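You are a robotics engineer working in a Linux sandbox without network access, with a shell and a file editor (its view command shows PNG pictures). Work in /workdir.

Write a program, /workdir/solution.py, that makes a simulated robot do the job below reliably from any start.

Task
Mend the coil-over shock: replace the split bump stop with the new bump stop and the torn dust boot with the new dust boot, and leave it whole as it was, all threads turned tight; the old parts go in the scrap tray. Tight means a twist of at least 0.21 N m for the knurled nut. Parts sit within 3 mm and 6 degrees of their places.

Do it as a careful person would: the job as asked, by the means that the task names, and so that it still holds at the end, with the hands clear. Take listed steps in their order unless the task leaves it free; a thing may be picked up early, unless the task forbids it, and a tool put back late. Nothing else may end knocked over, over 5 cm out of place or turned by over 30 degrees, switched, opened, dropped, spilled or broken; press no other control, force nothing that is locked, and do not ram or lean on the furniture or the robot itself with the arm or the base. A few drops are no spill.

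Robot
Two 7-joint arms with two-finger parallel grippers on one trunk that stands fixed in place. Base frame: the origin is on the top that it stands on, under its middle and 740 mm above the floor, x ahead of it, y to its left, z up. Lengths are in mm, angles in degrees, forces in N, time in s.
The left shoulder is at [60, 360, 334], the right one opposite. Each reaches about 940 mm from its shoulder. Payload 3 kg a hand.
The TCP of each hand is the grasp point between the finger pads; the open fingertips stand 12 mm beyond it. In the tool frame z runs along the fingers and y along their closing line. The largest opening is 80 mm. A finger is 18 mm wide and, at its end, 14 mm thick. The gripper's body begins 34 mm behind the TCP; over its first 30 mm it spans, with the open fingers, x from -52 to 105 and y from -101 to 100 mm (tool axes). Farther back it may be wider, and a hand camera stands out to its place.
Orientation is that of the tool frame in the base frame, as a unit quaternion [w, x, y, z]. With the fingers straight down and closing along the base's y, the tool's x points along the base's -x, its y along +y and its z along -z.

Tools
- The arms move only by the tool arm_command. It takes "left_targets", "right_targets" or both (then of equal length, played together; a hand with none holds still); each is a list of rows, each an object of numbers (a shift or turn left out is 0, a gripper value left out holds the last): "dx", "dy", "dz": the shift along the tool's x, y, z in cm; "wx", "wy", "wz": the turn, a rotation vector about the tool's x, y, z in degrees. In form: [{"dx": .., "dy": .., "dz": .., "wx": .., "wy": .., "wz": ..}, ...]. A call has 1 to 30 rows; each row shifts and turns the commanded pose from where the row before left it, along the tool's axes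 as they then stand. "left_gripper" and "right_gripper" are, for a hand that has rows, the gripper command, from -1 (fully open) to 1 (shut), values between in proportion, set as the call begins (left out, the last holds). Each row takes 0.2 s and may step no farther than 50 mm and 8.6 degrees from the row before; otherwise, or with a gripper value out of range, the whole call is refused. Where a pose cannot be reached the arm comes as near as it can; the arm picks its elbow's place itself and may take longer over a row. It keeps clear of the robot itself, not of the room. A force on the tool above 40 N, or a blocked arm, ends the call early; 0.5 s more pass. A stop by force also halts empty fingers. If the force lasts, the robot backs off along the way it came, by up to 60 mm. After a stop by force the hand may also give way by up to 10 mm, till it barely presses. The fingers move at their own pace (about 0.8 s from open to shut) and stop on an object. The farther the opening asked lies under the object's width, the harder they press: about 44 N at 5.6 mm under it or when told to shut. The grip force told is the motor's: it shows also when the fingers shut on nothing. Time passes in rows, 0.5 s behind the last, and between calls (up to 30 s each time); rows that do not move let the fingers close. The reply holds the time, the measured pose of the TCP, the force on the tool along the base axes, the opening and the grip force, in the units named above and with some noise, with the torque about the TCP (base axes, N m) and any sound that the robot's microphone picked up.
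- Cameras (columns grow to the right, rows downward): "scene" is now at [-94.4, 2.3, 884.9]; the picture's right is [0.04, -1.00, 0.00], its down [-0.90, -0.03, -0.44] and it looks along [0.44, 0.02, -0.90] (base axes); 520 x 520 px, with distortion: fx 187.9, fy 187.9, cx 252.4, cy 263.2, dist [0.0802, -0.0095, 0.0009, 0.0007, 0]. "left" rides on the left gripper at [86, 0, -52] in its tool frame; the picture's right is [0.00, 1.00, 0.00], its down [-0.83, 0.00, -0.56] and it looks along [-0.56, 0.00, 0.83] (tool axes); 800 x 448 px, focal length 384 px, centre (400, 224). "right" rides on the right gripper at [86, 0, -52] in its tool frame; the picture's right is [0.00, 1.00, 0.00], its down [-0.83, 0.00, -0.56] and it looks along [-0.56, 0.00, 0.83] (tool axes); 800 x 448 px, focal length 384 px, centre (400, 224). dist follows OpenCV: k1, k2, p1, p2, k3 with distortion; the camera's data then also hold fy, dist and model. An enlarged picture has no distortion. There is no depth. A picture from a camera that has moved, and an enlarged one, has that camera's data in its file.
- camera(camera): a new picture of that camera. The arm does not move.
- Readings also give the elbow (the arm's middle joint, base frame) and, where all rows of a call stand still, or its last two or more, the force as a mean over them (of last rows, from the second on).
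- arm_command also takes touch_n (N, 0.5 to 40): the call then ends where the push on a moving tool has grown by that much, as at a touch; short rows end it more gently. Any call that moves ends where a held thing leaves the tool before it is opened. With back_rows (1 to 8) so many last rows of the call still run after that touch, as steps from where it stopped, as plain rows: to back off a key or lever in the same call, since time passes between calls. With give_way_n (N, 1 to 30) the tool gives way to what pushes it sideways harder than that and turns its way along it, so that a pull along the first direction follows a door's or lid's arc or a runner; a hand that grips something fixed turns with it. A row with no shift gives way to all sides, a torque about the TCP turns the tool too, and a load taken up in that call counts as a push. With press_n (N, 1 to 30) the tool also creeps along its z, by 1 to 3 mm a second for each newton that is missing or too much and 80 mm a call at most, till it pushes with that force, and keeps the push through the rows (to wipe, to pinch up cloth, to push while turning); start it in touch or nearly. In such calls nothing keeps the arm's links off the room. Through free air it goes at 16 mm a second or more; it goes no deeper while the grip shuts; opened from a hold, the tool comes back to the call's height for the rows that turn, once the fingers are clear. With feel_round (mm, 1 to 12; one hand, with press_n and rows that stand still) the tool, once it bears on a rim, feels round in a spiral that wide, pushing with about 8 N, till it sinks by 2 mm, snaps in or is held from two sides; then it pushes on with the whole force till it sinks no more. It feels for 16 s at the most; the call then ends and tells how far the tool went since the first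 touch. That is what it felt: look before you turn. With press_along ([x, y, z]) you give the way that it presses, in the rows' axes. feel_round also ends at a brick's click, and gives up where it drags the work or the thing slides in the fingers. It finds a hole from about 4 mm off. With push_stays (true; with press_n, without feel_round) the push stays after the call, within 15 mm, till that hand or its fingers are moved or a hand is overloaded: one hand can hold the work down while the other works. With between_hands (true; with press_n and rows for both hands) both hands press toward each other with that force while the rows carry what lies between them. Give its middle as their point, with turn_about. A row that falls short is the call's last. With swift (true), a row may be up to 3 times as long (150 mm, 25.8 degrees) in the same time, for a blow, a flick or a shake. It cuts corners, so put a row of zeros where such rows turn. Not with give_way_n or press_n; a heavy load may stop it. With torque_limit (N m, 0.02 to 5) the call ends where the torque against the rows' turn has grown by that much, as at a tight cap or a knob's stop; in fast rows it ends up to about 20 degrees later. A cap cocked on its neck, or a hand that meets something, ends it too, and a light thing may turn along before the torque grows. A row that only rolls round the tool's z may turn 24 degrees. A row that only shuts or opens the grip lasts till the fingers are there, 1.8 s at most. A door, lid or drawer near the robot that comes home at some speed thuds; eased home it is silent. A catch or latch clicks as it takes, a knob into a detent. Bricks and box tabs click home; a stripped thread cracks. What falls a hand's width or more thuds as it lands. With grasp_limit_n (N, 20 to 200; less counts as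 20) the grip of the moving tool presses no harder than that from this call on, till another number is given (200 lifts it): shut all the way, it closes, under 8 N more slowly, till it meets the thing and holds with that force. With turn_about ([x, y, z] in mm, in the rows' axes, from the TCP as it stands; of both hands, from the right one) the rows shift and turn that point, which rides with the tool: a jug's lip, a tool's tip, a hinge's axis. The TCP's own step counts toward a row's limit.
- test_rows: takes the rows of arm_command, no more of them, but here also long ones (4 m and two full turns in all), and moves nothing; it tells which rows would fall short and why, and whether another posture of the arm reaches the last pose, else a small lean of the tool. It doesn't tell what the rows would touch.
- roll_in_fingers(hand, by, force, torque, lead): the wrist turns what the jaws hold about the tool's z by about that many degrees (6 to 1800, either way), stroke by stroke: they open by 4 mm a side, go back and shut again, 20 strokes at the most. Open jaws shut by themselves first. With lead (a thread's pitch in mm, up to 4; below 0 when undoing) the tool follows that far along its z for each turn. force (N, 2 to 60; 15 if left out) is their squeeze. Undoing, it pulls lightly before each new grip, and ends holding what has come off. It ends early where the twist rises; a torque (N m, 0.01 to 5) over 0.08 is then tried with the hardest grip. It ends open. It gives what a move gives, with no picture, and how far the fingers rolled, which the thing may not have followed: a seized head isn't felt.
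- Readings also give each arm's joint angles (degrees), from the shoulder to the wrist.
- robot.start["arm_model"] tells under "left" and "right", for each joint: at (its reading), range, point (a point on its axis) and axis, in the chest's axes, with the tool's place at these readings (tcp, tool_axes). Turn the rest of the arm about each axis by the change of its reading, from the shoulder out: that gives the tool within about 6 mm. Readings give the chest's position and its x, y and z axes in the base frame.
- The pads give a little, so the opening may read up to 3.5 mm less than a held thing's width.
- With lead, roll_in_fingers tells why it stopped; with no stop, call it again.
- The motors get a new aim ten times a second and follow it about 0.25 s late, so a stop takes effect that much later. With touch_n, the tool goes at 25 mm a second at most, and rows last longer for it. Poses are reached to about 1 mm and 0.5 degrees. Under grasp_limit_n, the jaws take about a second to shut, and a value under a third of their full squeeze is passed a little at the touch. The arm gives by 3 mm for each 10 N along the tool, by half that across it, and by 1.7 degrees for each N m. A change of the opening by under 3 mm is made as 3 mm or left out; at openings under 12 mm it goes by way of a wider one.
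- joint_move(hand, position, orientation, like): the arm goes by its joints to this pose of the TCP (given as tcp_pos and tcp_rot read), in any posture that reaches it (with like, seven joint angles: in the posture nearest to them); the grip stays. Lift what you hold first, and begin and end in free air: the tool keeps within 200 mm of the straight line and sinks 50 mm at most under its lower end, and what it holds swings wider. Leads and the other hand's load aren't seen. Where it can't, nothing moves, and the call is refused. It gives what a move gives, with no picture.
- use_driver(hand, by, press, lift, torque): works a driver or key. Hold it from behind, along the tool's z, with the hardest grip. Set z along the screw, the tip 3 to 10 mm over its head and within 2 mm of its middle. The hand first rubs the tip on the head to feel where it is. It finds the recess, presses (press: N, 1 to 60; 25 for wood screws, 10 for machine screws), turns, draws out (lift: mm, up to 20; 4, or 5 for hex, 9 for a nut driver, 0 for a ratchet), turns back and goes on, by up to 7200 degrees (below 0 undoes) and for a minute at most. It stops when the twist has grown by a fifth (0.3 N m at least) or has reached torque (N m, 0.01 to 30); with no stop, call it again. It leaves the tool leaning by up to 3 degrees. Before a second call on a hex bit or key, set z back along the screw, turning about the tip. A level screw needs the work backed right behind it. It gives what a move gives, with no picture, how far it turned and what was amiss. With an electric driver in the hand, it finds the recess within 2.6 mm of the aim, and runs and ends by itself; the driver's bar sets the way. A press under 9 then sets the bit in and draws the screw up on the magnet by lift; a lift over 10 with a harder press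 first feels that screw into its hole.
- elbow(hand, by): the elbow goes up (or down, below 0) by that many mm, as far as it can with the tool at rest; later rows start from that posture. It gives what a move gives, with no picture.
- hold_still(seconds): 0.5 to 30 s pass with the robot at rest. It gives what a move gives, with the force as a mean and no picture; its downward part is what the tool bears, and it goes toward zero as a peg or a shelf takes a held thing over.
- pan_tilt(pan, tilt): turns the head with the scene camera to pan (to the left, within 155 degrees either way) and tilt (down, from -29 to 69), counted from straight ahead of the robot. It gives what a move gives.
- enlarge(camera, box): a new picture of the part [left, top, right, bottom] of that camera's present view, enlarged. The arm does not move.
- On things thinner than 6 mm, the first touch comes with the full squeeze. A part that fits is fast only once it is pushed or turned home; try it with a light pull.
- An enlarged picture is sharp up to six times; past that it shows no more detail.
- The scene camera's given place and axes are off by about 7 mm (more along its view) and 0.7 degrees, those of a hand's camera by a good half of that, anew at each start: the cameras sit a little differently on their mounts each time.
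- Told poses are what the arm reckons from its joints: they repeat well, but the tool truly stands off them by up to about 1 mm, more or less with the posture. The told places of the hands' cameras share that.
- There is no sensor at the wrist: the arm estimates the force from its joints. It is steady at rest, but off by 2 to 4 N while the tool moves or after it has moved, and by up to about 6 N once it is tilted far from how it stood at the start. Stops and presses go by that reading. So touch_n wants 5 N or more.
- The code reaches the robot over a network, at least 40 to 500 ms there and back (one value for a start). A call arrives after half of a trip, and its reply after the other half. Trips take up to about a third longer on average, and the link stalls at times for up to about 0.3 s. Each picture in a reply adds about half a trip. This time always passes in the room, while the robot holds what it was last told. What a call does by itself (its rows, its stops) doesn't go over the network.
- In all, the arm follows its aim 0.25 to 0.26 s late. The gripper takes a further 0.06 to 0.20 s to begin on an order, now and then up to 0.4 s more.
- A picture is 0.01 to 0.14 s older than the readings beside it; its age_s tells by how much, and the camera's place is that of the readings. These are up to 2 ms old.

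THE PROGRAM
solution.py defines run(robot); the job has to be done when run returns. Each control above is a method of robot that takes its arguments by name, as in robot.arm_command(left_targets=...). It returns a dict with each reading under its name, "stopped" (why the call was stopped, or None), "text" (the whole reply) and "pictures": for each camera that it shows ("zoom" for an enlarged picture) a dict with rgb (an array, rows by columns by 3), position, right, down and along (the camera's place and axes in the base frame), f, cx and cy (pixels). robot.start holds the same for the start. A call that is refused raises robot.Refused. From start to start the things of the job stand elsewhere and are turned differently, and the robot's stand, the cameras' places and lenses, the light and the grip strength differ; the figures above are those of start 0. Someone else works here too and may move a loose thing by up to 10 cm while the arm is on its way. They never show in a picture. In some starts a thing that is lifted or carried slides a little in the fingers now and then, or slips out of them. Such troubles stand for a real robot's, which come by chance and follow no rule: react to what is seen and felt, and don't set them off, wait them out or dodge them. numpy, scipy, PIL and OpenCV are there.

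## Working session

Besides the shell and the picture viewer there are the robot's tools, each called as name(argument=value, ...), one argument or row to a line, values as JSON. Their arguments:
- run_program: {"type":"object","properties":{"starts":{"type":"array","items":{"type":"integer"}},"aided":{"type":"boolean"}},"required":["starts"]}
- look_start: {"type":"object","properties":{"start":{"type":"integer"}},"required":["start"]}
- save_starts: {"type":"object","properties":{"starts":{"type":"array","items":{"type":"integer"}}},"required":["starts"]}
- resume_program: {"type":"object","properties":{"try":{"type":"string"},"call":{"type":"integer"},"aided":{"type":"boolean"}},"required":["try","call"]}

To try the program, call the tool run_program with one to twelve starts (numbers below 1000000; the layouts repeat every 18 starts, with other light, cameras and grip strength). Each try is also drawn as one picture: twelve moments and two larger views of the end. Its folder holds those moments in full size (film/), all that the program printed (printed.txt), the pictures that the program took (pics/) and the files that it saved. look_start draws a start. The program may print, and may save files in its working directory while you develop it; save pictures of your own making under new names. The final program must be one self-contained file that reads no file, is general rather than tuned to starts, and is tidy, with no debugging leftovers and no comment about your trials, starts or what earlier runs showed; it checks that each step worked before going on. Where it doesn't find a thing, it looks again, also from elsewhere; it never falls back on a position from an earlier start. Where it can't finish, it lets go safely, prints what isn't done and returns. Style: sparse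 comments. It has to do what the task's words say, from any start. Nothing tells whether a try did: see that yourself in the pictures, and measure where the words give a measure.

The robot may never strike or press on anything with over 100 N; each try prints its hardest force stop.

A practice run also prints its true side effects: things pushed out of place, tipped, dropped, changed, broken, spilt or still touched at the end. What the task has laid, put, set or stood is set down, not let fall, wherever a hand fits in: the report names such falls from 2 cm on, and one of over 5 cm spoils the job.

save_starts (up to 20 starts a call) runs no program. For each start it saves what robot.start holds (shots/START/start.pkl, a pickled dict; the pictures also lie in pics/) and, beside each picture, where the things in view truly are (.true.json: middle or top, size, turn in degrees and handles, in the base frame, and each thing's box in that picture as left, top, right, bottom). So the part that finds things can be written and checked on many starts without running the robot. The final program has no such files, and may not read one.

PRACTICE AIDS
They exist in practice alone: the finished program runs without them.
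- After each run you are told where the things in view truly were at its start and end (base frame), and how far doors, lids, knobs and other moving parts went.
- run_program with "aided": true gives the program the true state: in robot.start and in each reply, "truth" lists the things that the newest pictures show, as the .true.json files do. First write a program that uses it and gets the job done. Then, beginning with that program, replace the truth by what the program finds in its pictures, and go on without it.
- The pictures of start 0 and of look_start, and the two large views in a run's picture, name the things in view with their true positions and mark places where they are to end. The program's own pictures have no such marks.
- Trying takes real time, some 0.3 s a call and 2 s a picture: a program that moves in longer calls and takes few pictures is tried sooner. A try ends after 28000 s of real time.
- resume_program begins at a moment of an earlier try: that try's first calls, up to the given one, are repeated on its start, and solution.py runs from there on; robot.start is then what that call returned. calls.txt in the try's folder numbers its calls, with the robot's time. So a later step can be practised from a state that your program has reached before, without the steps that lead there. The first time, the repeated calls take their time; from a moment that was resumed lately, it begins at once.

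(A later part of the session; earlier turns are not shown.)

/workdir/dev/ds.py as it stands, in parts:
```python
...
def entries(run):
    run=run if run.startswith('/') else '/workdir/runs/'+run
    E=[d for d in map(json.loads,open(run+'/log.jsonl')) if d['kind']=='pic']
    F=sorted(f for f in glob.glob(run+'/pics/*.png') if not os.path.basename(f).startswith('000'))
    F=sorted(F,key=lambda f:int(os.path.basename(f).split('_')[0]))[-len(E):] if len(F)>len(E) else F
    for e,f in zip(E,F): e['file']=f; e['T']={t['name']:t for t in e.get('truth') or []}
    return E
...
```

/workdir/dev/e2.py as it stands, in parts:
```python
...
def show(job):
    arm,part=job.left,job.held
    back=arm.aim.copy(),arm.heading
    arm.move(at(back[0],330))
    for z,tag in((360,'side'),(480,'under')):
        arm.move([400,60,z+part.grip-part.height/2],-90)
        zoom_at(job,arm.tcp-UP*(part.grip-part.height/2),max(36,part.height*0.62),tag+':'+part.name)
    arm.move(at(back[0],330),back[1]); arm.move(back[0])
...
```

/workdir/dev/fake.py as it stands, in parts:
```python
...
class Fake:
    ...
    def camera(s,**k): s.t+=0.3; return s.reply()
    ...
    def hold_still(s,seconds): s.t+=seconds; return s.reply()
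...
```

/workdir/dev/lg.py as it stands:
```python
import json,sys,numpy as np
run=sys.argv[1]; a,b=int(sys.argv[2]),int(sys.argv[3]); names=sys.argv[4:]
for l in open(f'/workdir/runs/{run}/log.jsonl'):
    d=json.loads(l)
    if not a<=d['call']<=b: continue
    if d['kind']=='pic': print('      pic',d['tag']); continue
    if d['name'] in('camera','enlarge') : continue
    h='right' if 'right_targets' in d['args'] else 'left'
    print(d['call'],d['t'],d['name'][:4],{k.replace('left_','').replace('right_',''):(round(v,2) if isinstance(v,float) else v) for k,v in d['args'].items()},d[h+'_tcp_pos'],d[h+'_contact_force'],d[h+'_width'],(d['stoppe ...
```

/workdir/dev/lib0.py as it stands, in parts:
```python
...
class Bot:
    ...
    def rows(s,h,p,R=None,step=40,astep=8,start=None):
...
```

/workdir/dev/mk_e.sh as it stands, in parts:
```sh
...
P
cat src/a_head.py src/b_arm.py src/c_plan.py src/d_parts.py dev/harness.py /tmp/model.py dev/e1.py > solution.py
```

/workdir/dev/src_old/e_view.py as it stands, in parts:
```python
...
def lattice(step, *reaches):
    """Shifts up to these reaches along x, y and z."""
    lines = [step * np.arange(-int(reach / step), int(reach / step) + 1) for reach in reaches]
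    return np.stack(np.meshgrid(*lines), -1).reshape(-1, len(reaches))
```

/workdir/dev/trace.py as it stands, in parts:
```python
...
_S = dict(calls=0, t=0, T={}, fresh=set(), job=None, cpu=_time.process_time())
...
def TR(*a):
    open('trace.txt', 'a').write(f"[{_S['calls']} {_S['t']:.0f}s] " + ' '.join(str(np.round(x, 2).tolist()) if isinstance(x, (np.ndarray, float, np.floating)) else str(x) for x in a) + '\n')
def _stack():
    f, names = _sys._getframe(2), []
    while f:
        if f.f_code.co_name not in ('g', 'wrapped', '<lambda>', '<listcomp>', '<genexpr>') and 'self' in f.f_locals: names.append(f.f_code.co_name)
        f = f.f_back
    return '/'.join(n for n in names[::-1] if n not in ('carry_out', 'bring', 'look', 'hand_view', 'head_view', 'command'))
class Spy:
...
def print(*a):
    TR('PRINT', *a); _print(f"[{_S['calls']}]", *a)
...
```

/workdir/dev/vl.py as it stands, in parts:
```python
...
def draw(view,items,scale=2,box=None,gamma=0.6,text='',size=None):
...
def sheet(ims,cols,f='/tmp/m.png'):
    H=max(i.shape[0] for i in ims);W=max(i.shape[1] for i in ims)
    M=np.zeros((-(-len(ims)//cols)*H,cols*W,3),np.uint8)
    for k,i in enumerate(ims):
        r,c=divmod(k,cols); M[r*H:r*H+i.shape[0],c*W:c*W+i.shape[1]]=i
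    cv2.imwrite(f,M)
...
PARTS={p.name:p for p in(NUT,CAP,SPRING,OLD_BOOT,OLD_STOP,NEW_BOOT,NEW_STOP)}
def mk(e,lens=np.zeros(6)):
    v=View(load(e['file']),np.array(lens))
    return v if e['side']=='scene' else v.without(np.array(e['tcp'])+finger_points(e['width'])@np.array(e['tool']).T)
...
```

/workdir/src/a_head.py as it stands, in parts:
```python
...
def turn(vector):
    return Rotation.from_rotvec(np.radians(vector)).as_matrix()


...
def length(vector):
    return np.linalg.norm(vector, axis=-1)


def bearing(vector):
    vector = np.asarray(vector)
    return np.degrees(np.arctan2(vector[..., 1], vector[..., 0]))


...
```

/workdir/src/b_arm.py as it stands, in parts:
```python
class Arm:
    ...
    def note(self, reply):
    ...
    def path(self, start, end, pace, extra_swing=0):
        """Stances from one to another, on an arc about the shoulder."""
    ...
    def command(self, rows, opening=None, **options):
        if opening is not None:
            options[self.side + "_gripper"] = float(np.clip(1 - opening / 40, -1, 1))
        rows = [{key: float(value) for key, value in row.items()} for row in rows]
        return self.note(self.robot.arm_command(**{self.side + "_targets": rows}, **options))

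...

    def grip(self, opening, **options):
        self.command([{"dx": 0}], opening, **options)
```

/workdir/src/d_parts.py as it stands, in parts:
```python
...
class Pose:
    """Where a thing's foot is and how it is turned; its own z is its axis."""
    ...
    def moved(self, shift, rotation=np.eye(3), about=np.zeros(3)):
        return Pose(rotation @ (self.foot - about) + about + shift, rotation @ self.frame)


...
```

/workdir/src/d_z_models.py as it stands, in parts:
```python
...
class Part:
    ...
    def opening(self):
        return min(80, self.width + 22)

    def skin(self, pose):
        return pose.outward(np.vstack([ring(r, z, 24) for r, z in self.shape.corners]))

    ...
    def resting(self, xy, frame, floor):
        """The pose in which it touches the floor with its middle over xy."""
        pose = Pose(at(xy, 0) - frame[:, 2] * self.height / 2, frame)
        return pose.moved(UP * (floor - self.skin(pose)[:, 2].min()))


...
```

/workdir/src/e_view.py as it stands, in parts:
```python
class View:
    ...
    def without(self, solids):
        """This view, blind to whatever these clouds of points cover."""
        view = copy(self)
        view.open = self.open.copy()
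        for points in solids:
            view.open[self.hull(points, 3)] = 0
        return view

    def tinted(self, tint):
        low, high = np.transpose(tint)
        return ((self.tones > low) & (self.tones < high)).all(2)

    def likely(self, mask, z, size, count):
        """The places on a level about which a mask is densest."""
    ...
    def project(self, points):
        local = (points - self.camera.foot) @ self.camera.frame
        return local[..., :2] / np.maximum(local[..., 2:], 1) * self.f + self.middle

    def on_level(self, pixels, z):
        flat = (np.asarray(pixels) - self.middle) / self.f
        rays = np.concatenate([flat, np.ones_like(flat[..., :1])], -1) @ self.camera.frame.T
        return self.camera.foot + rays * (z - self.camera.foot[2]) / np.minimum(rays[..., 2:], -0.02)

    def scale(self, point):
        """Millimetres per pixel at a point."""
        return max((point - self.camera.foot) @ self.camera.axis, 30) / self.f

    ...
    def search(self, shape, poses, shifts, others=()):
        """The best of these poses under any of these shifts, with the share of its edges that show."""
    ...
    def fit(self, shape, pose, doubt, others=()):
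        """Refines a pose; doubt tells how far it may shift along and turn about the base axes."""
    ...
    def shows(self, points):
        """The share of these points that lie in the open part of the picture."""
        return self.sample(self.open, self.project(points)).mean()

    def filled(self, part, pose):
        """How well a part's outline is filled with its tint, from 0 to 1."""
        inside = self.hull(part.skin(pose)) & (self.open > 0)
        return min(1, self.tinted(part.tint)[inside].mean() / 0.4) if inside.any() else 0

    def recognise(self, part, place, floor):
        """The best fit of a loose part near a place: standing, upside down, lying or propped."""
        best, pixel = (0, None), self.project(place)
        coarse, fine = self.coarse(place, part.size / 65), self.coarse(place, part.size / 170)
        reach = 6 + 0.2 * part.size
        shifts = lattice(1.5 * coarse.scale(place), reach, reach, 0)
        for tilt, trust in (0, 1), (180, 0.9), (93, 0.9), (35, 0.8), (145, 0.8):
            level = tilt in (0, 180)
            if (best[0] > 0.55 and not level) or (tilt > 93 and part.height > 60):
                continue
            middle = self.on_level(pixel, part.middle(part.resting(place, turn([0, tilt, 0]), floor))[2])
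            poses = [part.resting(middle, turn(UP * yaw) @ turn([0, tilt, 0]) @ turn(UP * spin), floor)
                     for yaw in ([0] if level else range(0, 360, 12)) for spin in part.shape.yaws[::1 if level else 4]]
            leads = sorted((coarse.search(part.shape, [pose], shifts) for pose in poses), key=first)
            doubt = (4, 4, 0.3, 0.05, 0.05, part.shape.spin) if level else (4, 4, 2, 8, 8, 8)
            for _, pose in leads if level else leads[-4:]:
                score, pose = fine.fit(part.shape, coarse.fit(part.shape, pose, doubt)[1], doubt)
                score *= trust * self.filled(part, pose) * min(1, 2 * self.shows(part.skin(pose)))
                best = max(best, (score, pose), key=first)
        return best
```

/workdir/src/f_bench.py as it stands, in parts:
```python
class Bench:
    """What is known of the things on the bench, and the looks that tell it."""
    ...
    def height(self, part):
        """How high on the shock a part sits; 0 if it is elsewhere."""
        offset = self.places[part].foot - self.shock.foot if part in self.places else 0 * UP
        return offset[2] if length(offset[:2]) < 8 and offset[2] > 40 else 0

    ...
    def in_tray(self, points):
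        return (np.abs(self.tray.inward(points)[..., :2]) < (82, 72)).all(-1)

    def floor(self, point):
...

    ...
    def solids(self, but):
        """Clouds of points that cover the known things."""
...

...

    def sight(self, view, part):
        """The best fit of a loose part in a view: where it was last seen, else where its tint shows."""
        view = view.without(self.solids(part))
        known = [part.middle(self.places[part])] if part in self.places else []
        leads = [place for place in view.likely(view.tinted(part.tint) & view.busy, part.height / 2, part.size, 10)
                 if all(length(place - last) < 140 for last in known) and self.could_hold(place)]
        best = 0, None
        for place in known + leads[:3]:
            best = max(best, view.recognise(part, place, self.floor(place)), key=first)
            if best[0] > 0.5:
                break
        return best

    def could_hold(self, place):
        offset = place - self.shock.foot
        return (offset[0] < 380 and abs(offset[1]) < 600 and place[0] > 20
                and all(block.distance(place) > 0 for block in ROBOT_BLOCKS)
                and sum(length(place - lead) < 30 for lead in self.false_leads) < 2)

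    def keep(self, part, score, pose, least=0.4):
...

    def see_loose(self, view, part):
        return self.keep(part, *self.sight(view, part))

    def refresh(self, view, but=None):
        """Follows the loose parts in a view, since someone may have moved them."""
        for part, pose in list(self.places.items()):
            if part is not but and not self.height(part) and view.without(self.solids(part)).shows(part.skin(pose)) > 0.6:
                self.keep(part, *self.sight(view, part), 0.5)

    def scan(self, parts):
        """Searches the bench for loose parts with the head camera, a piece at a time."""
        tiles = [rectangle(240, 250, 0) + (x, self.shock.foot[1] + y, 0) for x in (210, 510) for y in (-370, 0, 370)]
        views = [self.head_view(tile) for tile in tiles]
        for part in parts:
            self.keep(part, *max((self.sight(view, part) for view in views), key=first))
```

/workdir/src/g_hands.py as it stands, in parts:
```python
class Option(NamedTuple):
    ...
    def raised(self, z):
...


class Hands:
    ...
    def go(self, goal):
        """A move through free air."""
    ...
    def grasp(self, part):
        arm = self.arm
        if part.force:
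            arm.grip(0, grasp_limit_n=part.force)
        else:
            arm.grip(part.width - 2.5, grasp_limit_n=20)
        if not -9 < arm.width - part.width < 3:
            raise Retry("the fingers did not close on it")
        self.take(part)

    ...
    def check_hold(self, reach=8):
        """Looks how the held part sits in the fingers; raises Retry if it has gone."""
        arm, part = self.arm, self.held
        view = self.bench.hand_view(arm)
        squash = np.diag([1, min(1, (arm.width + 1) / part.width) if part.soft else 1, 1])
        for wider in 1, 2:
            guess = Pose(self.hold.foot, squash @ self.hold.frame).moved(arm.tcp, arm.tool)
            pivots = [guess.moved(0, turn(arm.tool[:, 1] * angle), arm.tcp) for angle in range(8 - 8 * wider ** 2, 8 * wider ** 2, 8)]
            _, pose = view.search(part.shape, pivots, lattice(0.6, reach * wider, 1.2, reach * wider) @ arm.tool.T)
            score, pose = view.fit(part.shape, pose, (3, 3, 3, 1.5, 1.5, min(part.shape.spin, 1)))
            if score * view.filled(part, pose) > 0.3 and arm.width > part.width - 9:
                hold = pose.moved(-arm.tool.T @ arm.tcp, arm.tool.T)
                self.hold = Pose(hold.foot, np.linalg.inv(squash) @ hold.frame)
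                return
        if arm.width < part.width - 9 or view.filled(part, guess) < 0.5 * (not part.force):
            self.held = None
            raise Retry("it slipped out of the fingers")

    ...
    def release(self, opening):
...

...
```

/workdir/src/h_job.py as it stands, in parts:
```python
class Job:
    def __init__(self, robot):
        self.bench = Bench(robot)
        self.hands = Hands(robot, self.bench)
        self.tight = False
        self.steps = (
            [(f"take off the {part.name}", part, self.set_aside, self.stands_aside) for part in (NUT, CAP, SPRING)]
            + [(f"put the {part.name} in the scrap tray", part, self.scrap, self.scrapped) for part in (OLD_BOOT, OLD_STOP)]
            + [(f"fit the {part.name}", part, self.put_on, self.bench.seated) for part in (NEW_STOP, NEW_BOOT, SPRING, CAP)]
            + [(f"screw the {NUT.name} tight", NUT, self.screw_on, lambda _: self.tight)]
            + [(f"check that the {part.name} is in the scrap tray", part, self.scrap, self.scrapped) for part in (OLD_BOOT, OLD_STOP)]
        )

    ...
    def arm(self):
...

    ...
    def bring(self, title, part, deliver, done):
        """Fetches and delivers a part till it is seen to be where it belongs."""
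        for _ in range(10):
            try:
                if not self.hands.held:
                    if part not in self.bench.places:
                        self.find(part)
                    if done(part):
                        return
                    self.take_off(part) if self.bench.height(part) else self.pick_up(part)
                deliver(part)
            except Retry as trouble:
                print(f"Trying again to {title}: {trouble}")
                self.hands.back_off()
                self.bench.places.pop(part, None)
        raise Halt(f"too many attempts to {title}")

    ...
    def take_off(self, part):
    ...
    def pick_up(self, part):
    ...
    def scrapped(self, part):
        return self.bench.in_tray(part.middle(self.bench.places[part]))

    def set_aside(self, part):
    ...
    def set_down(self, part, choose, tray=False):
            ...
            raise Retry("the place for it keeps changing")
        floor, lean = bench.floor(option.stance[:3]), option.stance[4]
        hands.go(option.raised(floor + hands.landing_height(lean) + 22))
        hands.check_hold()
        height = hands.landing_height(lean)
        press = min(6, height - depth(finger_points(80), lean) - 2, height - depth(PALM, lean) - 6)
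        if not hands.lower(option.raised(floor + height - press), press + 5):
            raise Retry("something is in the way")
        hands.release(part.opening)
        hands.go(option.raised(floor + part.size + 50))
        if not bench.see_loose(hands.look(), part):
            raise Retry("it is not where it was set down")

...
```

resume_program(
  try="027_start9",
  call=278,
  aided=true,
)

```text
start 9: the program ran to its end; ended at 598 s after 192 calls; force stops 0; side effects: w strut boot is still touched; picture: runs/028_start9/film.png
truly, at the start (base frame, mm): new bump stop middle [465.0, -147.0, 13.0], turned -26.0 degrees; new dust boot middle [340.0, -341.0, 44.0], turned -3.0 degrees; coil spring middle [330.0, -100.0, 114.0], turned -90.0 degrees; spring top cap middle [330.0, -100.0, 169.0], turned -90.0 degrees; knurled nut middle [330.0, -100.0, 188.0], turned -90.0 degrees; torn dust boot middle [330.0, -100.0, 106.0], turned -90.0 degrees; w scrap top [271.0, 207.0, 4.0], turned -100.0 degrees; leaflet middle [614.0, -350.0, 133.0], turned -90.0 degrees
truly, at the end (base frame, mm): new bump stop middle [330.0, -101.0, 125.0], turned -25.0 degrees; new dust boot middle [350.0, -336.0, 46.0], turned 7.0 degrees; coil spring middle [224.0, -250.0, 49.0], turned 144.0 degrees; spring top cap middle [480.0, -10.0, 11.0], turned -93.0 degrees; knurled nut middle [179.0, -101.0, 8.0], turned 42.0 degrees; split bump stop middle [315.0, 201.0, 17.0], turned 17.0 degrees; torn dust boot middle [233.0, 173.0, 48.0], turned -88.0 degrees; leaflet middle [614.0, -350.0, 133.0], turned -90.0 degrees
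50 20 41 (41.1, 1.2) [(39.6, 0.8), (40.3, 1.7), (40.3, 1.6), (40.3, 2.0)]
50 20 41 (40.7, 4.0) [(40.0, 1.8), (40.0, 1.4), (40.0, 1.8), (40.0, 1.4)]
50 20 40.5 (40.7, 0.7) [(40.7, 2.0), (40.7, 1.6), (40.7, 1.0), (40.7, 1.6)]
50 20 40.5 (40.3, 3.5) [(40.0, 1.9), (40.0, 1.9), (40.0, 2.3), (40.0, 1.6)]
50 20 40 (39.2, 28.1) [(40.7, 0.9), (40.3, 0.1), (35.9, 18.5), (40.0, 7.6)]
50 20 40 (40.0, 5.8) [(38.9, 2.9), (38.9, 2.1), (38.9, 2.7), (38.9, 2.7)]
50 20 39.5 (38.5, 4.2) [(38.1, 3.8), (38.1, 3.7), (38.1, 2.3), (38.1, 3.5)]
50 20 39.5 (38.5, 4.2) [(38.5, 3.1), (38.5, 3.4), (38.5, 3.9), (38.5, 3.3)]
50 200 41 (40.3, 1.8) [(40.3, 1.9), (40.3, 2.5), (40.3, 1.9), (40.3, 2.4)]
50 200 41 (40.3, 1.5) [(40.3, 1.4), (40.3, 2.2), (40.3, 2.2), (40.3, 2.4)]
50 200 40.5 (39.6, 2.6) [(39.6, 2.7), (39.6, 2.8), (39.6, 2.5), (39.6, 2.1)]
50 200 40.5 (39.6, 3.3) [(39.6, 2.9), (39.6, 2.6), (39.6, 2.6), (39.6, 2.5)]
50 200 40 (38.5, 3.7) [(38.5, 3.5), (38.5, 4.0), (38.5, 3.4), (38.5, 3.5)]
50 200 40 (40.3, 2.8) [(40.3, 2.5), (40.3, 2.0), (40.3, 2.9), (40.3, 1.8)]
50 200 39.5 (38.5, 4.2) [(38.1, 4.4), (38.1, 4.1), (38.1, 3.5), (38.1, 3.7)]
50 200 39.5 (37.7, 5.3) [(39.6, 5.8), (39.6, 1.0), (40.0, 2.2), (40.0, 2.9)]
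66 20 41 (39.6, 3.4) [(39.2, 3.1), (39.2, 3.1), (39.2, 2.9), (39.2, 3.0)]
66 20 41 (34.8, 12.4) [(41.4, 1.5), (41.4, 1.5), (41.4, 1.9), (41.4, 1.4)]
66 20 40.5 (34.8, 13.9) [(41.1, 1.9), (41.1, 1.8), (41.1, 1.5), (41.1, 1.8)]
66 20 40.5 (38.9, 4.2) [(38.9, 4.6), (38.9, 3.5), (38.9, 3.8), (38.9, 4.1)]
66 20 40 (39.2, 4.0) [(39.2, 3.6), (39.2, 3.7), (39.2, 3.9), (39.2, 3.5)]
66 20 40 (34.8, 14.5) [(40.3, 2.6), (40.3, 2.5), (40.3, 2.8), (40.3, 2.0)]
66 20 39.5 (34.0, 14.8) [(40.0, 2.4), (40.0, 2.1), (40.0, 3.1), (40.0, 2.5)]
66 20 39.5 (35.1, 2.4) [(40.0, 3.0), (40.0, 2.6), (40.0, 2.6), (40.0, 2.7)]
66 200 41 (38.9, 4.1) [(39.6, 27.9), (41.1, 1.5), (41.1, 1.5), (41.1, 1.3)]
66 200 41 (41.1, 0.3) [(40.0, 27.9), (41.1, 8.4), (41.1, 0.9), (41.1, 2.1)]
66 200 40.5 (39.2, 4.0) [(39.2, 3.4), (39.2, 3.7), (39.2, 3.2), (39.2, 3.2)]
66 200 40.5 (39.6, 3.2) [(39.2, 3.3), (39.2, 2.9), (39.2, 4.0), (39.2, 3.5)]
66 200 40 (38.5, 4.7) [(38.5, 4.6), (38.5, 4.5), (38.5, 4.5), (38.5, 4.6)]
66 200 40 (38.9, 4.8) [(38.5, 4.8), (38.5, 4.6), (38.5, 4.1), (38.5, 4.2)]
66 200 39.5 (37.7, 6.5) [(39.2, 8.0), (39.6, 8.9), (40.3, 1.8), (36.3, 2.6)]
66 200 39.5 (37.7, 5.8) [(40.0, 6.4), (40.0, 9.4), (39.2, 0.6), (40.0, 2.8)]
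```

```bash
cd /workdir; python3 - <<'EOF'
import sys; sys.path.insert(0,'dev')
from ds import *
for e in entries('027_start1'):
    if e['call'] in (185,): print(e['truth'])
EOF
python3 dev/lg.py 025_start5 118 135 cap | cut -c1-220; grep -n -i "thud" runs/025_start*/printed.txt runs/023*/printed.txt
```

```text
[{'name': 'new bump stop', 'centre': [264.0, -68.0, 13.0], 'size': [32.0, 32.0, 26.0], 'yaw': 19.0, 'tilt': 0, 'foot_top_z': [0.0, 26.0]}, {'name': 'new dust boot', 'centre': [314.0, -150.0, 44.0], 'size': [58.0, 58.0, 87.0], 'yaw': -133.0, 'tilt': 0, 'foot_top_z': [0.0, 87.0]}, {'name': 'coil spring', 'centre': [541.0, 366.0, 49.0], 'size': [58.0, 58.0, 98.0], 'yaw': -90.0, 'tilt': 0, 'foot_top_z': [0.0, 98.0]}, {'name': 'spring top cap', 'centre': [150.0, -115.0, 11.0], 'size': [58.0, 58.0, 21.0], 'yaw': -150.0, 'tilt': 0, 'foot_top_z': [0.0, 21.0]}, {'name': 'knurled nut', 'centre': [194.0, 36.0, 8.0], 'size': [30.0, 30.0, 16.0], 'yaw': -13.0, 'tilt': 0, 'foot_top_z': [0.0, 16.0]}, {'name': 'torn dust boot', 'centre': [272.0, 324.0, 45.0], 'size': [58.0, 58.0, 87.0], 'yaw': 92.0, 'tilt': 133, 'foot_top_z': [-12.0, 101.0]}, {'name': 'w scrap', 'top': [347.0, 247.0, 4.0], 'size': [164.0, 144.0], 'yaw': -110.0}, {'name': 'scrap tray', 'centre': [347.0, 247.0, 18.0], 'size': [170.0, 150.0, 35.0], 'yaw': -110.0, 'tilt': 0, 'foot_top_z': [0.0, 35.0]}, {'name': 'leaflet', 'centre': [599.0, -57.0, 133.0], 'size': [420.0, 193.0, 265.0], 'yaw': -94.0, 'tilt': 0, 'foot_top_z': [0.0, 265.0]}]
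118 164.8 arm_ {'targets': 1} [280.7, -49.5, 214.8] [-0.5, -0.3, 0.0] 75.4  [([450.0, 105.0, 11.0], 0)]
      pic onshock:coil spring
120 165.9 arm_ {'targets': 1} [279.9, -49.8, 182.2] [0.9, -0.1, -0.7] 75.4  [([450.0, 105.0, 11.0], 0)]
121 167.3 arm_ {'targets': 1, 'touch_n': 8} [280.5, -50.0, 162.5] [-1.0, 0.3, 0.6] 75.4  [([450.0, 105.0, 11.0], 0)]
122 168.8 arm_ {'targets': 1, 'grasp_limit_n': 25, 'gripper': 1.0} [280.5, -49.9, 162.3] [-0.8, 0.5, 0.6] 58.2  [([450.0, 105.0, 11.0], 0)]
      pic gripped:coil spring
124 169.9 arm_ {'targets': 1, 'touch_n': 12} [279.9, -49.6, 169.3] [-0.5, 1.1, -1.1] 58.2  [([450.0, 105.0, 11.0], 0)]
125 170.8 arm_ {'targets': 1} [281.5, -50.1, 169.5] [-0.8, 1.3, -2.4] 58.2  [([450.0, 105.0, 11.0], 0)]
126 171.6 arm_ {'targets': 1} [278.4, -49.9, 169.0] [-0.1, 0.6, -2.2] 58.2  [([450.0, 105.0, 11.0], 0)]
127 172.5 arm_ {'targets': 1} [280.1, -47.9, 169.1] [-0.6, 0.7, -2.3] 58.2  [([450.0, 105.0, 11.0], 0)]
128 173.3 arm_ {'targets': 1} [280.1, -52.4, 168.9] [-0.5, 2.3, -1.7] 58.2  [([450.0, 105.0, 11.0], 0)]
129 174.2 arm_ {'targets': 1} [280.1, -49.8, 169.5] [0.2, 0.7, -2.3] 58.2  [([450.0, 105.0, 11.0], 0)]
130 176.3 arm_ {'targets': 1, 'touch_n': 12} [280.0, -49.8, 207.1] [0.9, 1.0, -2.6] 58.2  [([450.0, 105.0, 11.0], 0)]
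      pic half:coil spring
132 180.9 arm_ {'targets': 3, 'touch_n': 12} [279.2, -49.6, 298.7] [0.3, 0.3, -4.1] 58.2  [([450.0, 105.0, 11.0], 0)]
      pic lifted:coil spring
134 182.7 arm_ {'targets': 1} [279.1, -49.5, 309.6] [-0.6, 0.2, -2.8] 58.2  [([450.0, 105.0, 11.0], 0)]
135 185.4 arm_ {'targets': 10} [420.0, 270.2, 309.1] [-0.4, -0.5, -3.4] 58.2  [([450.0, 105.0, 11.0], 0)]
runs/025_start5/printed.txt:99:   [273] heard: thud
runs/025_start9/printed.txt:67:   [213] heard: thud
runs/023_start4/printed.txt:34:   [126] heard: thud
```

```bash
cd /workdir; python3 - <<'EOF'
import re
def sub(f,a,b):
    s=open(f).read(); assert s.count(a)==1,(f,a,s.count(a)); open(f,'w').write(s.replace(a,b))
s=open('src/e_view.py').read(); i=s.index('    def recognise(')
open('src/e_view.py','w').write(s[:i]+'''    def recognise(self, part, place, floor, tilted):
        """The best fit of a loose part near a place: tilted any way, or else standing on either end."""
        coarse, fine = self.coarse(place, part.size / 65), self.coarse(place, part.size / 170)
        reach = 6 + 0.2 * part.size
        shifts = lattice(1.5 * coarse.scale(place), reach, reach, 0)
        poses = []
        for tilt in range(18, 180, 18) if tilted else (0, 180):
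            if tilt > 90 and part is SPRING:
                break
            lean = turn([0, tilt, 0])
            middle = self.on_level(self.project(place), part.middle(part.resting(place, lean, floor))[2])
            poses += [part.resting(middle, turn(UP * yaw) @ lean @ turn(UP * spin), floor)
                      for yaw in np.linspace(0, 360, int(28 * abs(lean[0, 2])) + 1, endpoint=False)
                      for spin in part.shape.yaws[::3 if tilted else 1]]
        doubt = (4, 4, 3, 10, 10, 10) if tilted else (4, 4, 0.3, 0.05, 0.05, part.shape.spin)
        best = 0, None
        for _, pose in sorted((coarse.search(part.shape, [pose], shifts) for pose in poses), key=first)[-12:]:
            score, pose = fine.fit(part.shape, coarse.fit(part.shape, pose, doubt)[1], doubt)
            score *= self.filled(part, pose) * min(1, 2 * self.shows(part.skin(pose))) * (0.9 if tilted else 1)
            best = max(best, (score, pose), key=first)
        return best
''')
s=open('src/f_bench.py').read(); i=s.index('    def sight('); j=s.index('    def could_hold')
open('src/f_bench.py','w').write(s[:i]+'''    def sight(self, views, part, thorough=True):
        """The best fit of a loose part in these views: where it was last seen, else where its tint shows."""
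        known = [part.middle(self.places[part])] if part in self.places else []
        leads = []
        for view in (view.without(self.solids(part)) for view in views):
            places = [place for place in view.likely(view.tinted(part.tint) & view.busy, part.height / 2, part.size, 10)
                      if all(length(place - last) < 140 for last in known) and self.could_hold(place)]
            leads += [(view, place) for place in known + places[:3]]
        best = 0, None
        for tilted in (False, True)[:1 + thorough]:
            for view, place in leads:
                best = max(best, view.recognise(part, place, self.floor(place), tilted), key=first)
                if best[0] > 0.55:
                    return best
        return best

'''+s[j:])
sub('src/f_bench.py','self.keep(part, *self.sight(view, part))','self.keep(part, *self.sight([view], part))')
sub('src/f_bench.py','self.keep(part, *self.sight(view, part), 0.5)','self.keep(part, *self.sight([view], part, False), 0.5)')
sub('src/f_bench.py','self.keep(part, *max((self.sight(view, part) for view in views), key=first))','self.keep(part, *self.sight(views, part))')
sub('src/g_hands.py','''            arm.grip(part.width - 2.5, grasp_limit_n=20)
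''','''            arm.pinch(part.width - 4)
''')
sub('src/b_arm.py','''    def grip(self, opening, **options):
        self.command([{"dx": 0}], opening, **options)
''','''    def grip(self, opening, **options):
        self.command([{"dx": 0}], opening, **options)

    def pinch(self, opening):
        """Closes on something soft, again if need be, till the jaws come to rest close to this opening."""
        for _ in range(6):
            self.grip(opening + 10)
            self.grip(opening + 0.5, grasp_limit_n=20)
            widths = []
            for _ in range(4):
                self.note(self.robot.hold_still(seconds=0.5))
                widths.append(self.width)
            if np.abs(np.array(widths[1:]) - opening).max() < 0.9:
                return
''')
EOF
cat > dev/drop.py <<'EOF'


# practice only: lets each carried part fall at a random moment, so that the recovery can be exercised
_D = dict(rng=None, done={}, last={})
_spy_getattr = Spy.__getattr__
def _dropping(s, name):
    g = _spy_getattr(s, name)
    if name != 'arm_command': return g
    def h(**k):
        job = _S['job']; side = job.hands.arm.side; rows = k[side + '_targets']; part = job.hands.held
        if _D['rng'] is None: _D['rng'] = np.random.default_rng(SEED + int(s.start['pictures']['scene']['rgb'].sum()) % 100000)
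        if side + '_gripper' in k: _D['last'][side] = k[side + '_gripper']
        key = job.steps[0][0] if job.steps else ''
        if part and len(rows) >= 3 and 'travel' in _stack() and key not in _D['done'] and _D['rng'].random() < 0.8:
            _D['done'][key] = 1
            if _D['rng'].random() > CHANCE.get(part.name, CHANCE['*']): return g(**k)
            n = int(_D['rng'].integers(0, len(rows) - 1)); TR('INJECT drop of', part.name)
            if n: g(**{side + '_targets': rows[:n]})
            g(**{side + '_targets': rows[n:n + 3], side + '_gripper': max(-1, 1 - (part.width + 14) / 40)})
            r = g(**{side + '_targets': [{'dx': 0}], side + '_gripper': _D['last'][side]})
            r['stopped'] = 'the held thing left the tool (injected)'
            return r
        return g(**k)
    return h
Spy.__getattr__ = _dropping
EOF
cat > dev/mk.sh <<'EOF'
cd /workdir
python3 - "$@" <<'P'
import glob,sys
text="\n\n\n".join(open(f).read().strip("\n") for f in sorted(glob.glob("src/*.py")))+"\n"
if sys.argv[1]!="final": text+=open("dev/trace.py").read()
if sys.argv[1]=="drop": text+=f"\nSEED={sys.argv[2]}\nCHANCE={sys.argv[3]}\n"+open("dev/drop.py").read()
open("solution.py","w").write(text)
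compile(text,"solution.py","exec")
P
wc -l solution.py
EOF
cat >> dev/vl.py <<'EOF'
def bench_at(e):
    """Bench as the traced program knew it at a picture."""
    b=Bench.__new__(Bench); b.false_leads=[]; P=lambda x:Pose(np.array(x[0]),np.array(x[1]))
    b.shock,b.tray,b.leaflet=P(e['shock']),P(e['tray']),P(e['leaflet']); b.places={PARTS[n]:P(x) for n,x in e['places'].items()}
    return b
def view_at(e):
    v=mk(e,e['lens'] if e['side']!='scene' else np.zeros(6))
    if e['side']=='scene': v.camera=v.camera.moved(np.array(e['head_shift']))
    return v
EOF
python3 - <<'EOF'
import sys; sys.path.insert(0,'dev')
from vl import *
ims=[]
for e in entries('027_start1'):
    if e['call'] in (182,185,191,198,199,209,212,228):
        b=bench_at(e); v=view_at(e); t0=time.time(); s,p=b.sight([v],OLD_BOOT)
        print(e['call'],e['tag'],round(s,2),p and (OLD_BOOT.middle(p)-[272,324,45],p.tilt,bearing(p.axis)),round(time.time()-t0,1))
        if p: ims.append(draw(v,[(OLD_BOOT.shape,p)],size=300,text=f"{e['call']} {s:.2f}"))
sheet(ims,4)
EOF
```

```text
182 scrap/set_down/travel/go/check_hold 0.63 (array([-1.83, -8.18, -0.48]), np.float64(133.08341488558258), np.float64(166.84188525977868)) 2.5
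185 find 0.65 (array([ 0.8 ,  1.22, -0.58]), np.float64(133.6418894720099), np.float64(168.17021713130833)) 2.2
191 find 0.34 (array([ -48.17, -851.68,  -12.16]), np.float64(111.58986321761492), np.float64(-108.83296356619613)) 5.6
198 find/scan 0.6 (array([ 1.62,  2.43, -2.39]), np.float64(133.51971433288162), np.float64(168.37152176619347)) 2.4
199 find/scan 0.57 (array([ 1.64,  2.61, -2.44]), np.float64(133.41956076676834), np.float64(168.44539439195222)) 2.5
209 pick_up 0.33 (array([-0.94,  2.47,  3.05]), np.float64(142.26178070870282), np.float64(173.37992077850674)) 4.2
212 find 0.34 (array([-0.99,  2.07,  3.17]), np.float64(142.77213496587217), np.float64(172.2831852607403)) 5.9
228 pick_up 0.33 (array([-1.53,  1.92,  2.45]), np.float64(142.30024399723195), np.float64(171.87978430334894)) 3.8
```

View /tmp/m.png

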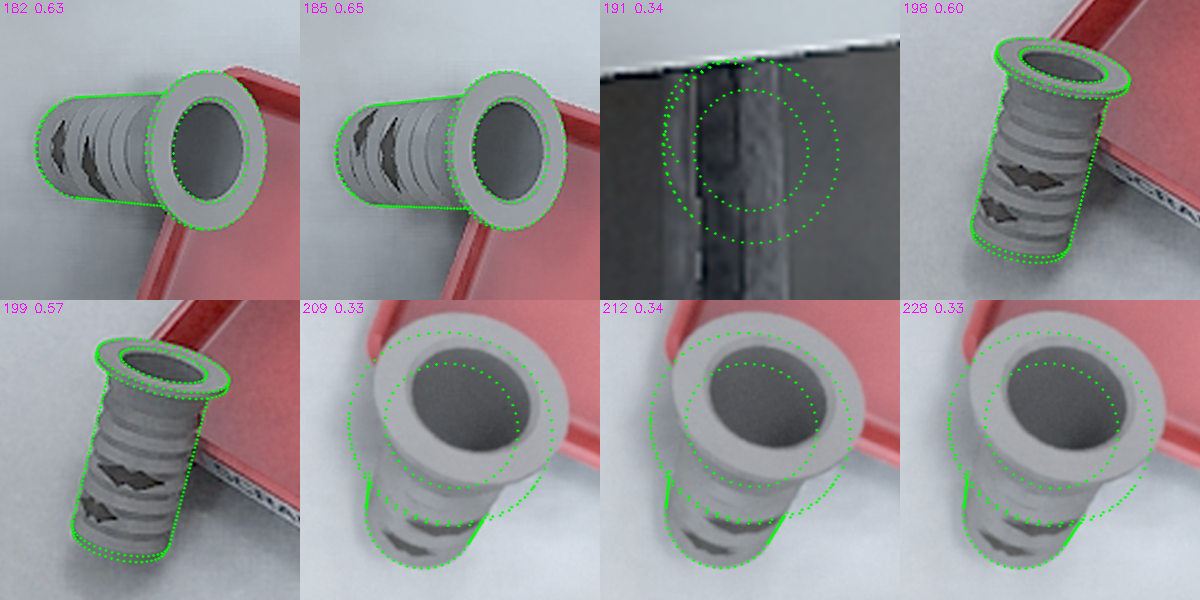

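```bash
cd /workdir; python3 - <<'EOF'
import sys; sys.path.insert(0,'dev')
from vl import *
E={e['call']:e for e in entries('027_start1')}
b=bench_at(E[185]); s,true=b.sight([view_at(E[185])],OLD_BOOT)
e=E[212]; b=bench_at(e); v=view_at(e).without(b.solids(OLD_BOOT)); part=OLD_BOOT
print(v.likely(v.tinted(part.tint)&v.busy,part.height/2,part.size,4), part.middle(true))
fine=v.coarse(true.foot,part.size/170); coarse=v.coarse(true.foot,part.size/65)
s,p=fine.fit(part.shape,true,(4,4,3,10,10,10)); print(s,part.middle(p),p.tilt,v.filled(part,p))
sh=lattice(2,23,23,0)
for tilt in (108,126,133,144):
  print(tilt,[round(coarse.search(part.shape,[part.resting(part.middle(true),turn(UP*y)@turn([0,tilt,0]),0)],sh)[0],2) for y in range(144,200,8)])
m=v.tinted(part.tint); im=v.rgb.astype(np.uint8)[:,:,::-1].copy(); im2=im.copy(); im2[m]=(0,255,0); im2[m&v.busy]=(255,0,255)
sheet([im[:300,200:600],im2[:300,200:600],cv2.cvtColor((255*np.clip(v.soft[...,0]+v.soft[...,2],0,1)).astype(np.uint8),cv2.COLOR_GRAY2BGR)[:300,200:600]],3)
print(v.tones[100,375],v.tones[170,400],v.tones[120,425])
EOF
```

```text
[array([274. , 324. ,  43.5]), array([40. , -3. , 43.5]), array([295. , 111. ,  43.5]), array([85. , 72. , 43.5])] [272.8  325.22  44.42]
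0.6781292062597004 [274.49 323.77  44.55] 133.88147246849937 1
108 [np.float64(0.38), np.float64(0.39), np.float64(0.42), np.float64(0.41), np.float64(0.37), np.float64(0.33), np.float64(0.3)]
126 [np.float64(0.36), np.float64(0.43), np.float64(0.52), np.float64(0.61), np.float64(0.54), np.float64(0.41), np.float64(0.37)]
133 [np.float64(0.4), np.float64(0.48), np.float64(0.6), np.float64(0.72), np.float64(0.57), np.float64(0.5), np.float64(0.39)]
144 [np.float64(0.48), np.float64(0.48), np.float64(0.5), np.float64(0.53), np.float64(0.58), np.float64(0.48), np.float64(0.43)]
[1.07 1.01 0.72] [1.   0.99 0.45] [1.02 1.01 0.23]
```

View /tmp/m.png

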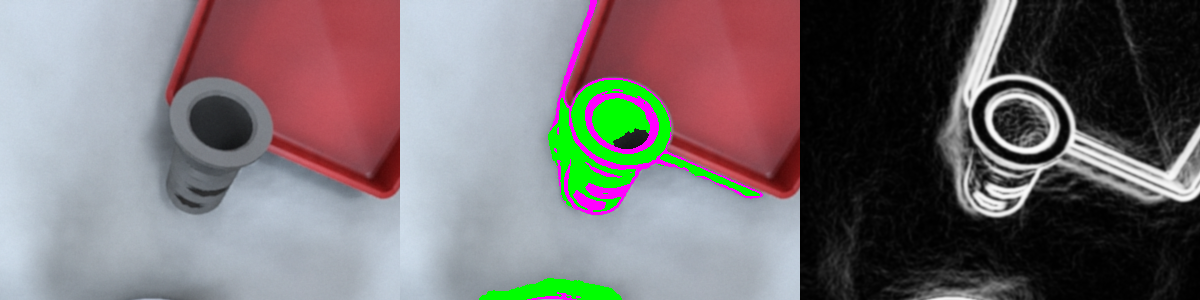

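```bash
cd /workdir; python3 - <<'EOF'
s=open('src/e_view.py').read(); i=s.index('    def recognise(')
open('src/e_view.py','w').write(s[:i]+'''    def guesses(self, part, place, floor, tilted):
        """Poses of a part that shows at a place: tilted any way, or else standing on either end."""
        for tilt in range(18, 180, 18) if tilted else (0, 180):
            if tilt <= 90 or part is not SPRING:
                lean = turn([0, tilt, 0])
                middle = self.on_level(self.project(place), part.middle(part.resting(place, lean, floor))[2])
                for yaw in np.linspace(0, 360, int(28 * abs(lean[0, 2])) + 1, endpoint=False):
                    for spin in part.shape.yaws[::3 if tilted else 1]:
                        yield part.resting(middle, turn(UP * yaw) @ lean @ turn(UP * spin), floor)

    def recognise(self, part, guesses):
        """The best fit of a loose part from these guesses, and how well its edges and its tint show."""
        place, tilted = part.middle(guesses[0]), 1 < guesses[0].tilt < 179
        coarse, fine = self.coarse(place, part.size / 65), self.coarse(place, part.size / 170)
        reach = 6 + 0.2 * part.size
        shifts = lattice(1.5 * coarse.scale(place), reach, reach, 0)
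        doubt = (4, 4, 3, 10, 10, 10) if tilted else (4, 4, 0.3, 0.05, 0.05, part.shape.spin)
        best = 0, None
        for _, pose in sorted((coarse.search(part.shape, [pose], shifts) for pose in guesses), key=first)[-12:]:
            if tilted:
                nearby = [pose.moved(0, turn(tip), part.middle(pose)) for tip in lattice(6, 6, 6, 0) @ pose.frame.T]
                _, pose = coarse.search(part.shape, nearby, shifts[length(shifts) < reach / 3])
            score, pose = fine.fit(part.shape, coarse.fit(part.shape, pose, doubt)[1], doubt)
            score *= self.filled(part, pose) * min(1, 2 * self.shows(part.skin(pose))) * (0.9 if tilted else 1)
            best = max(best, (score, pose), key=first)
        return best
''')
s=open('src/f_bench.py').read(); i=s.index('    def sight('); j=s.index('    def could_hold')
open('src/f_bench.py','w').write(s[:i]+'''    def trials(self, views, part, thorough):
        """Views and guesses for a loose part: as it was last seen, then standing where its tint shows, then tilted."""
        known, leads = [self.places[part]] if part in self.places else [], []
        for view in (view.without(self.solids(part)) for view in views):
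            if known:
                yield view, known
            places = [place for place in view.likely(view.tinted(part.tint) & view.busy, part.height / 2, part.size, 10)
                      if all(length(place - part.middle(pose)) < 140 for pose in known) and self.could_hold(place)]
            leads += [(view, place) for place in places[:3]]
        for tilted in (False, True)[:1 + thorough]:
            for view, place in leads:
                yield view, list(view.guesses(part, place, self.floor(place), tilted))

    def sight(self, views, part, thorough=True):
        best = 0, None
        for view, guesses in self.trials(views, part, thorough):
            best = max(best, view.recognise(part, guesses), key=first)
            if best[0] > 0.55:
                break
        return best

'''+s[j:])
EOF
python3 - <<'EOF'
import sys; sys.path.insert(0,'dev')
from vl import *
for e in entries('027_start1'):
    if e['call'] in (182,185,191,198,199,209,212,228):
        b=bench_at(e); b.places.pop(OLD_BOOT,None); v=view_at(e); t0=time.time(); s,p=b.sight([v],OLD_BOOT)
        print(e['call'],e['tag'],round(s,2),p and (OLD_BOOT.middle(p)-[272,324,45],p.tilt,bearing(p.axis)),round(time.time()-t0,1))
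EOF
```

```text
182 scrap/set_down/travel/go/check_hold 0.64 (array([-1.62, -8.67,  1.58]), np.float64(133.31935760253478), np.float64(166.7590718091961)) 2.7
185 find 0.65 (array([0.98, 0.79, 1.06]), np.float64(133.93095812962238), np.float64(168.05355454498223)) 2.5
191 find 0.34 (array([ -48.16, -851.66,  -12.15]), np.float64(111.57920114181056), np.float64(-108.83224866837982)) 6.5
198 find/scan 0.59 (array([ 1.55,  2.29, -1.98]), np.float64(133.7262876951), np.float64(168.23418423167075)) 2.8
199 find/scan 0.58 (array([ 1.8 ,  2.58, -2.29]), np.float64(133.76574355828828), np.float64(168.24620777930247)) 2.9
209 pick_up 0.6 (array([ 2.3 , -0.17, -0.43]), np.float64(133.88777904824556), np.float64(168.10215601870647)) 2.8
212 find 0.61 (array([ 2.47, -0.24, -0.54]), np.float64(133.87748248863892), np.float64(168.09257534636822)) 2.7
228 pick_up 0.58 (array([ 2.05, -0.13, -0.42]), np.float64(133.87834876577966), np.float64(168.1530629317597)) 2.6
```

```bash
cd /workdir; cat > dev/ed.py <<'EOF'
def sub(f,a,b):
    f='/workdir/src/'+f; s=open(f).read(); assert s.count(a)==1,(f,a,s.count(a)); open(f,'w').write(s.replace(a,b))
def between(f,a,b,new):
    f='/workdir/src/'+f; s=open(f).read(); i=s.index(a); j=s.index(b,i+1) if b else len(s); open(f,'w').write(s[:i]+new+s[j:])
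EOF
python3 - <<'EOF'
import sys; sys.path.insert(0,'dev')
from ed import *
sub('f_bench.py','''        known, leads = [self.places[part]] if part in self.places else [], []
''','''        known, leads = [self.places[part]] if part in self.places else [], []
        if known and known[0].tilt < 20:
            middle = part.middle(known[0])
            known = [part.resting(middle, turn(UP * known[0].yaw), self.floor(middle))]
''')
between('g_hands.py','        for wider in 1, 2:','            score, pose = view.fit','''        for wider, swing in (1, 0), (2, 24), (2, 96):
            guess = Pose(self.hold.foot, squash @ self.hold.frame).moved(arm.tcp, arm.tool)
            pivots = [guess.moved(0, turn(arm.tool[:, 1] * angle), arm.tcp) for angle in range(-swing, swing + 1, 8)]
            _, pose = view.search(part.shape, pivots, lattice(0.6 * wider, reach * wider, 1.2, reach * wider) @ arm.tool.T)
''')
sub('h_job.py','''        self.tight = False
''','''        self.tight, self.laid = False, set()
''')
sub('h_job.py','''        return self.bench.in_tray(part.middle(self.bench.places[part]))
''','''        return part in self.laid and self.bench.in_tray(part.middle(self.bench.places[part]))
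''')
sub('h_job.py','''        hands.release(part.opening)
        hands.go(option.raised(floor + part.size + 50))
''','''        hands.release(part.opening)
        self.laid.add(part)
        hands.go(option.raised(floor + part.size + 50))
''')
sub('h_job.py','''                    self.take_off(part) if self.bench.height(part) else self.pick_up(part)
''','''                    self.laid.discard(part)
                    self.take_off(part) if self.bench.height(part) else self.pick_up(part)
''')
sub('h_job.py','for _ in range(10):\n            try:','for _ in range(12):\n            try:')
EOF
sh dev/mk.sh drop 1 "{'*':0.6}"
```

```text
1626 solution.py
```

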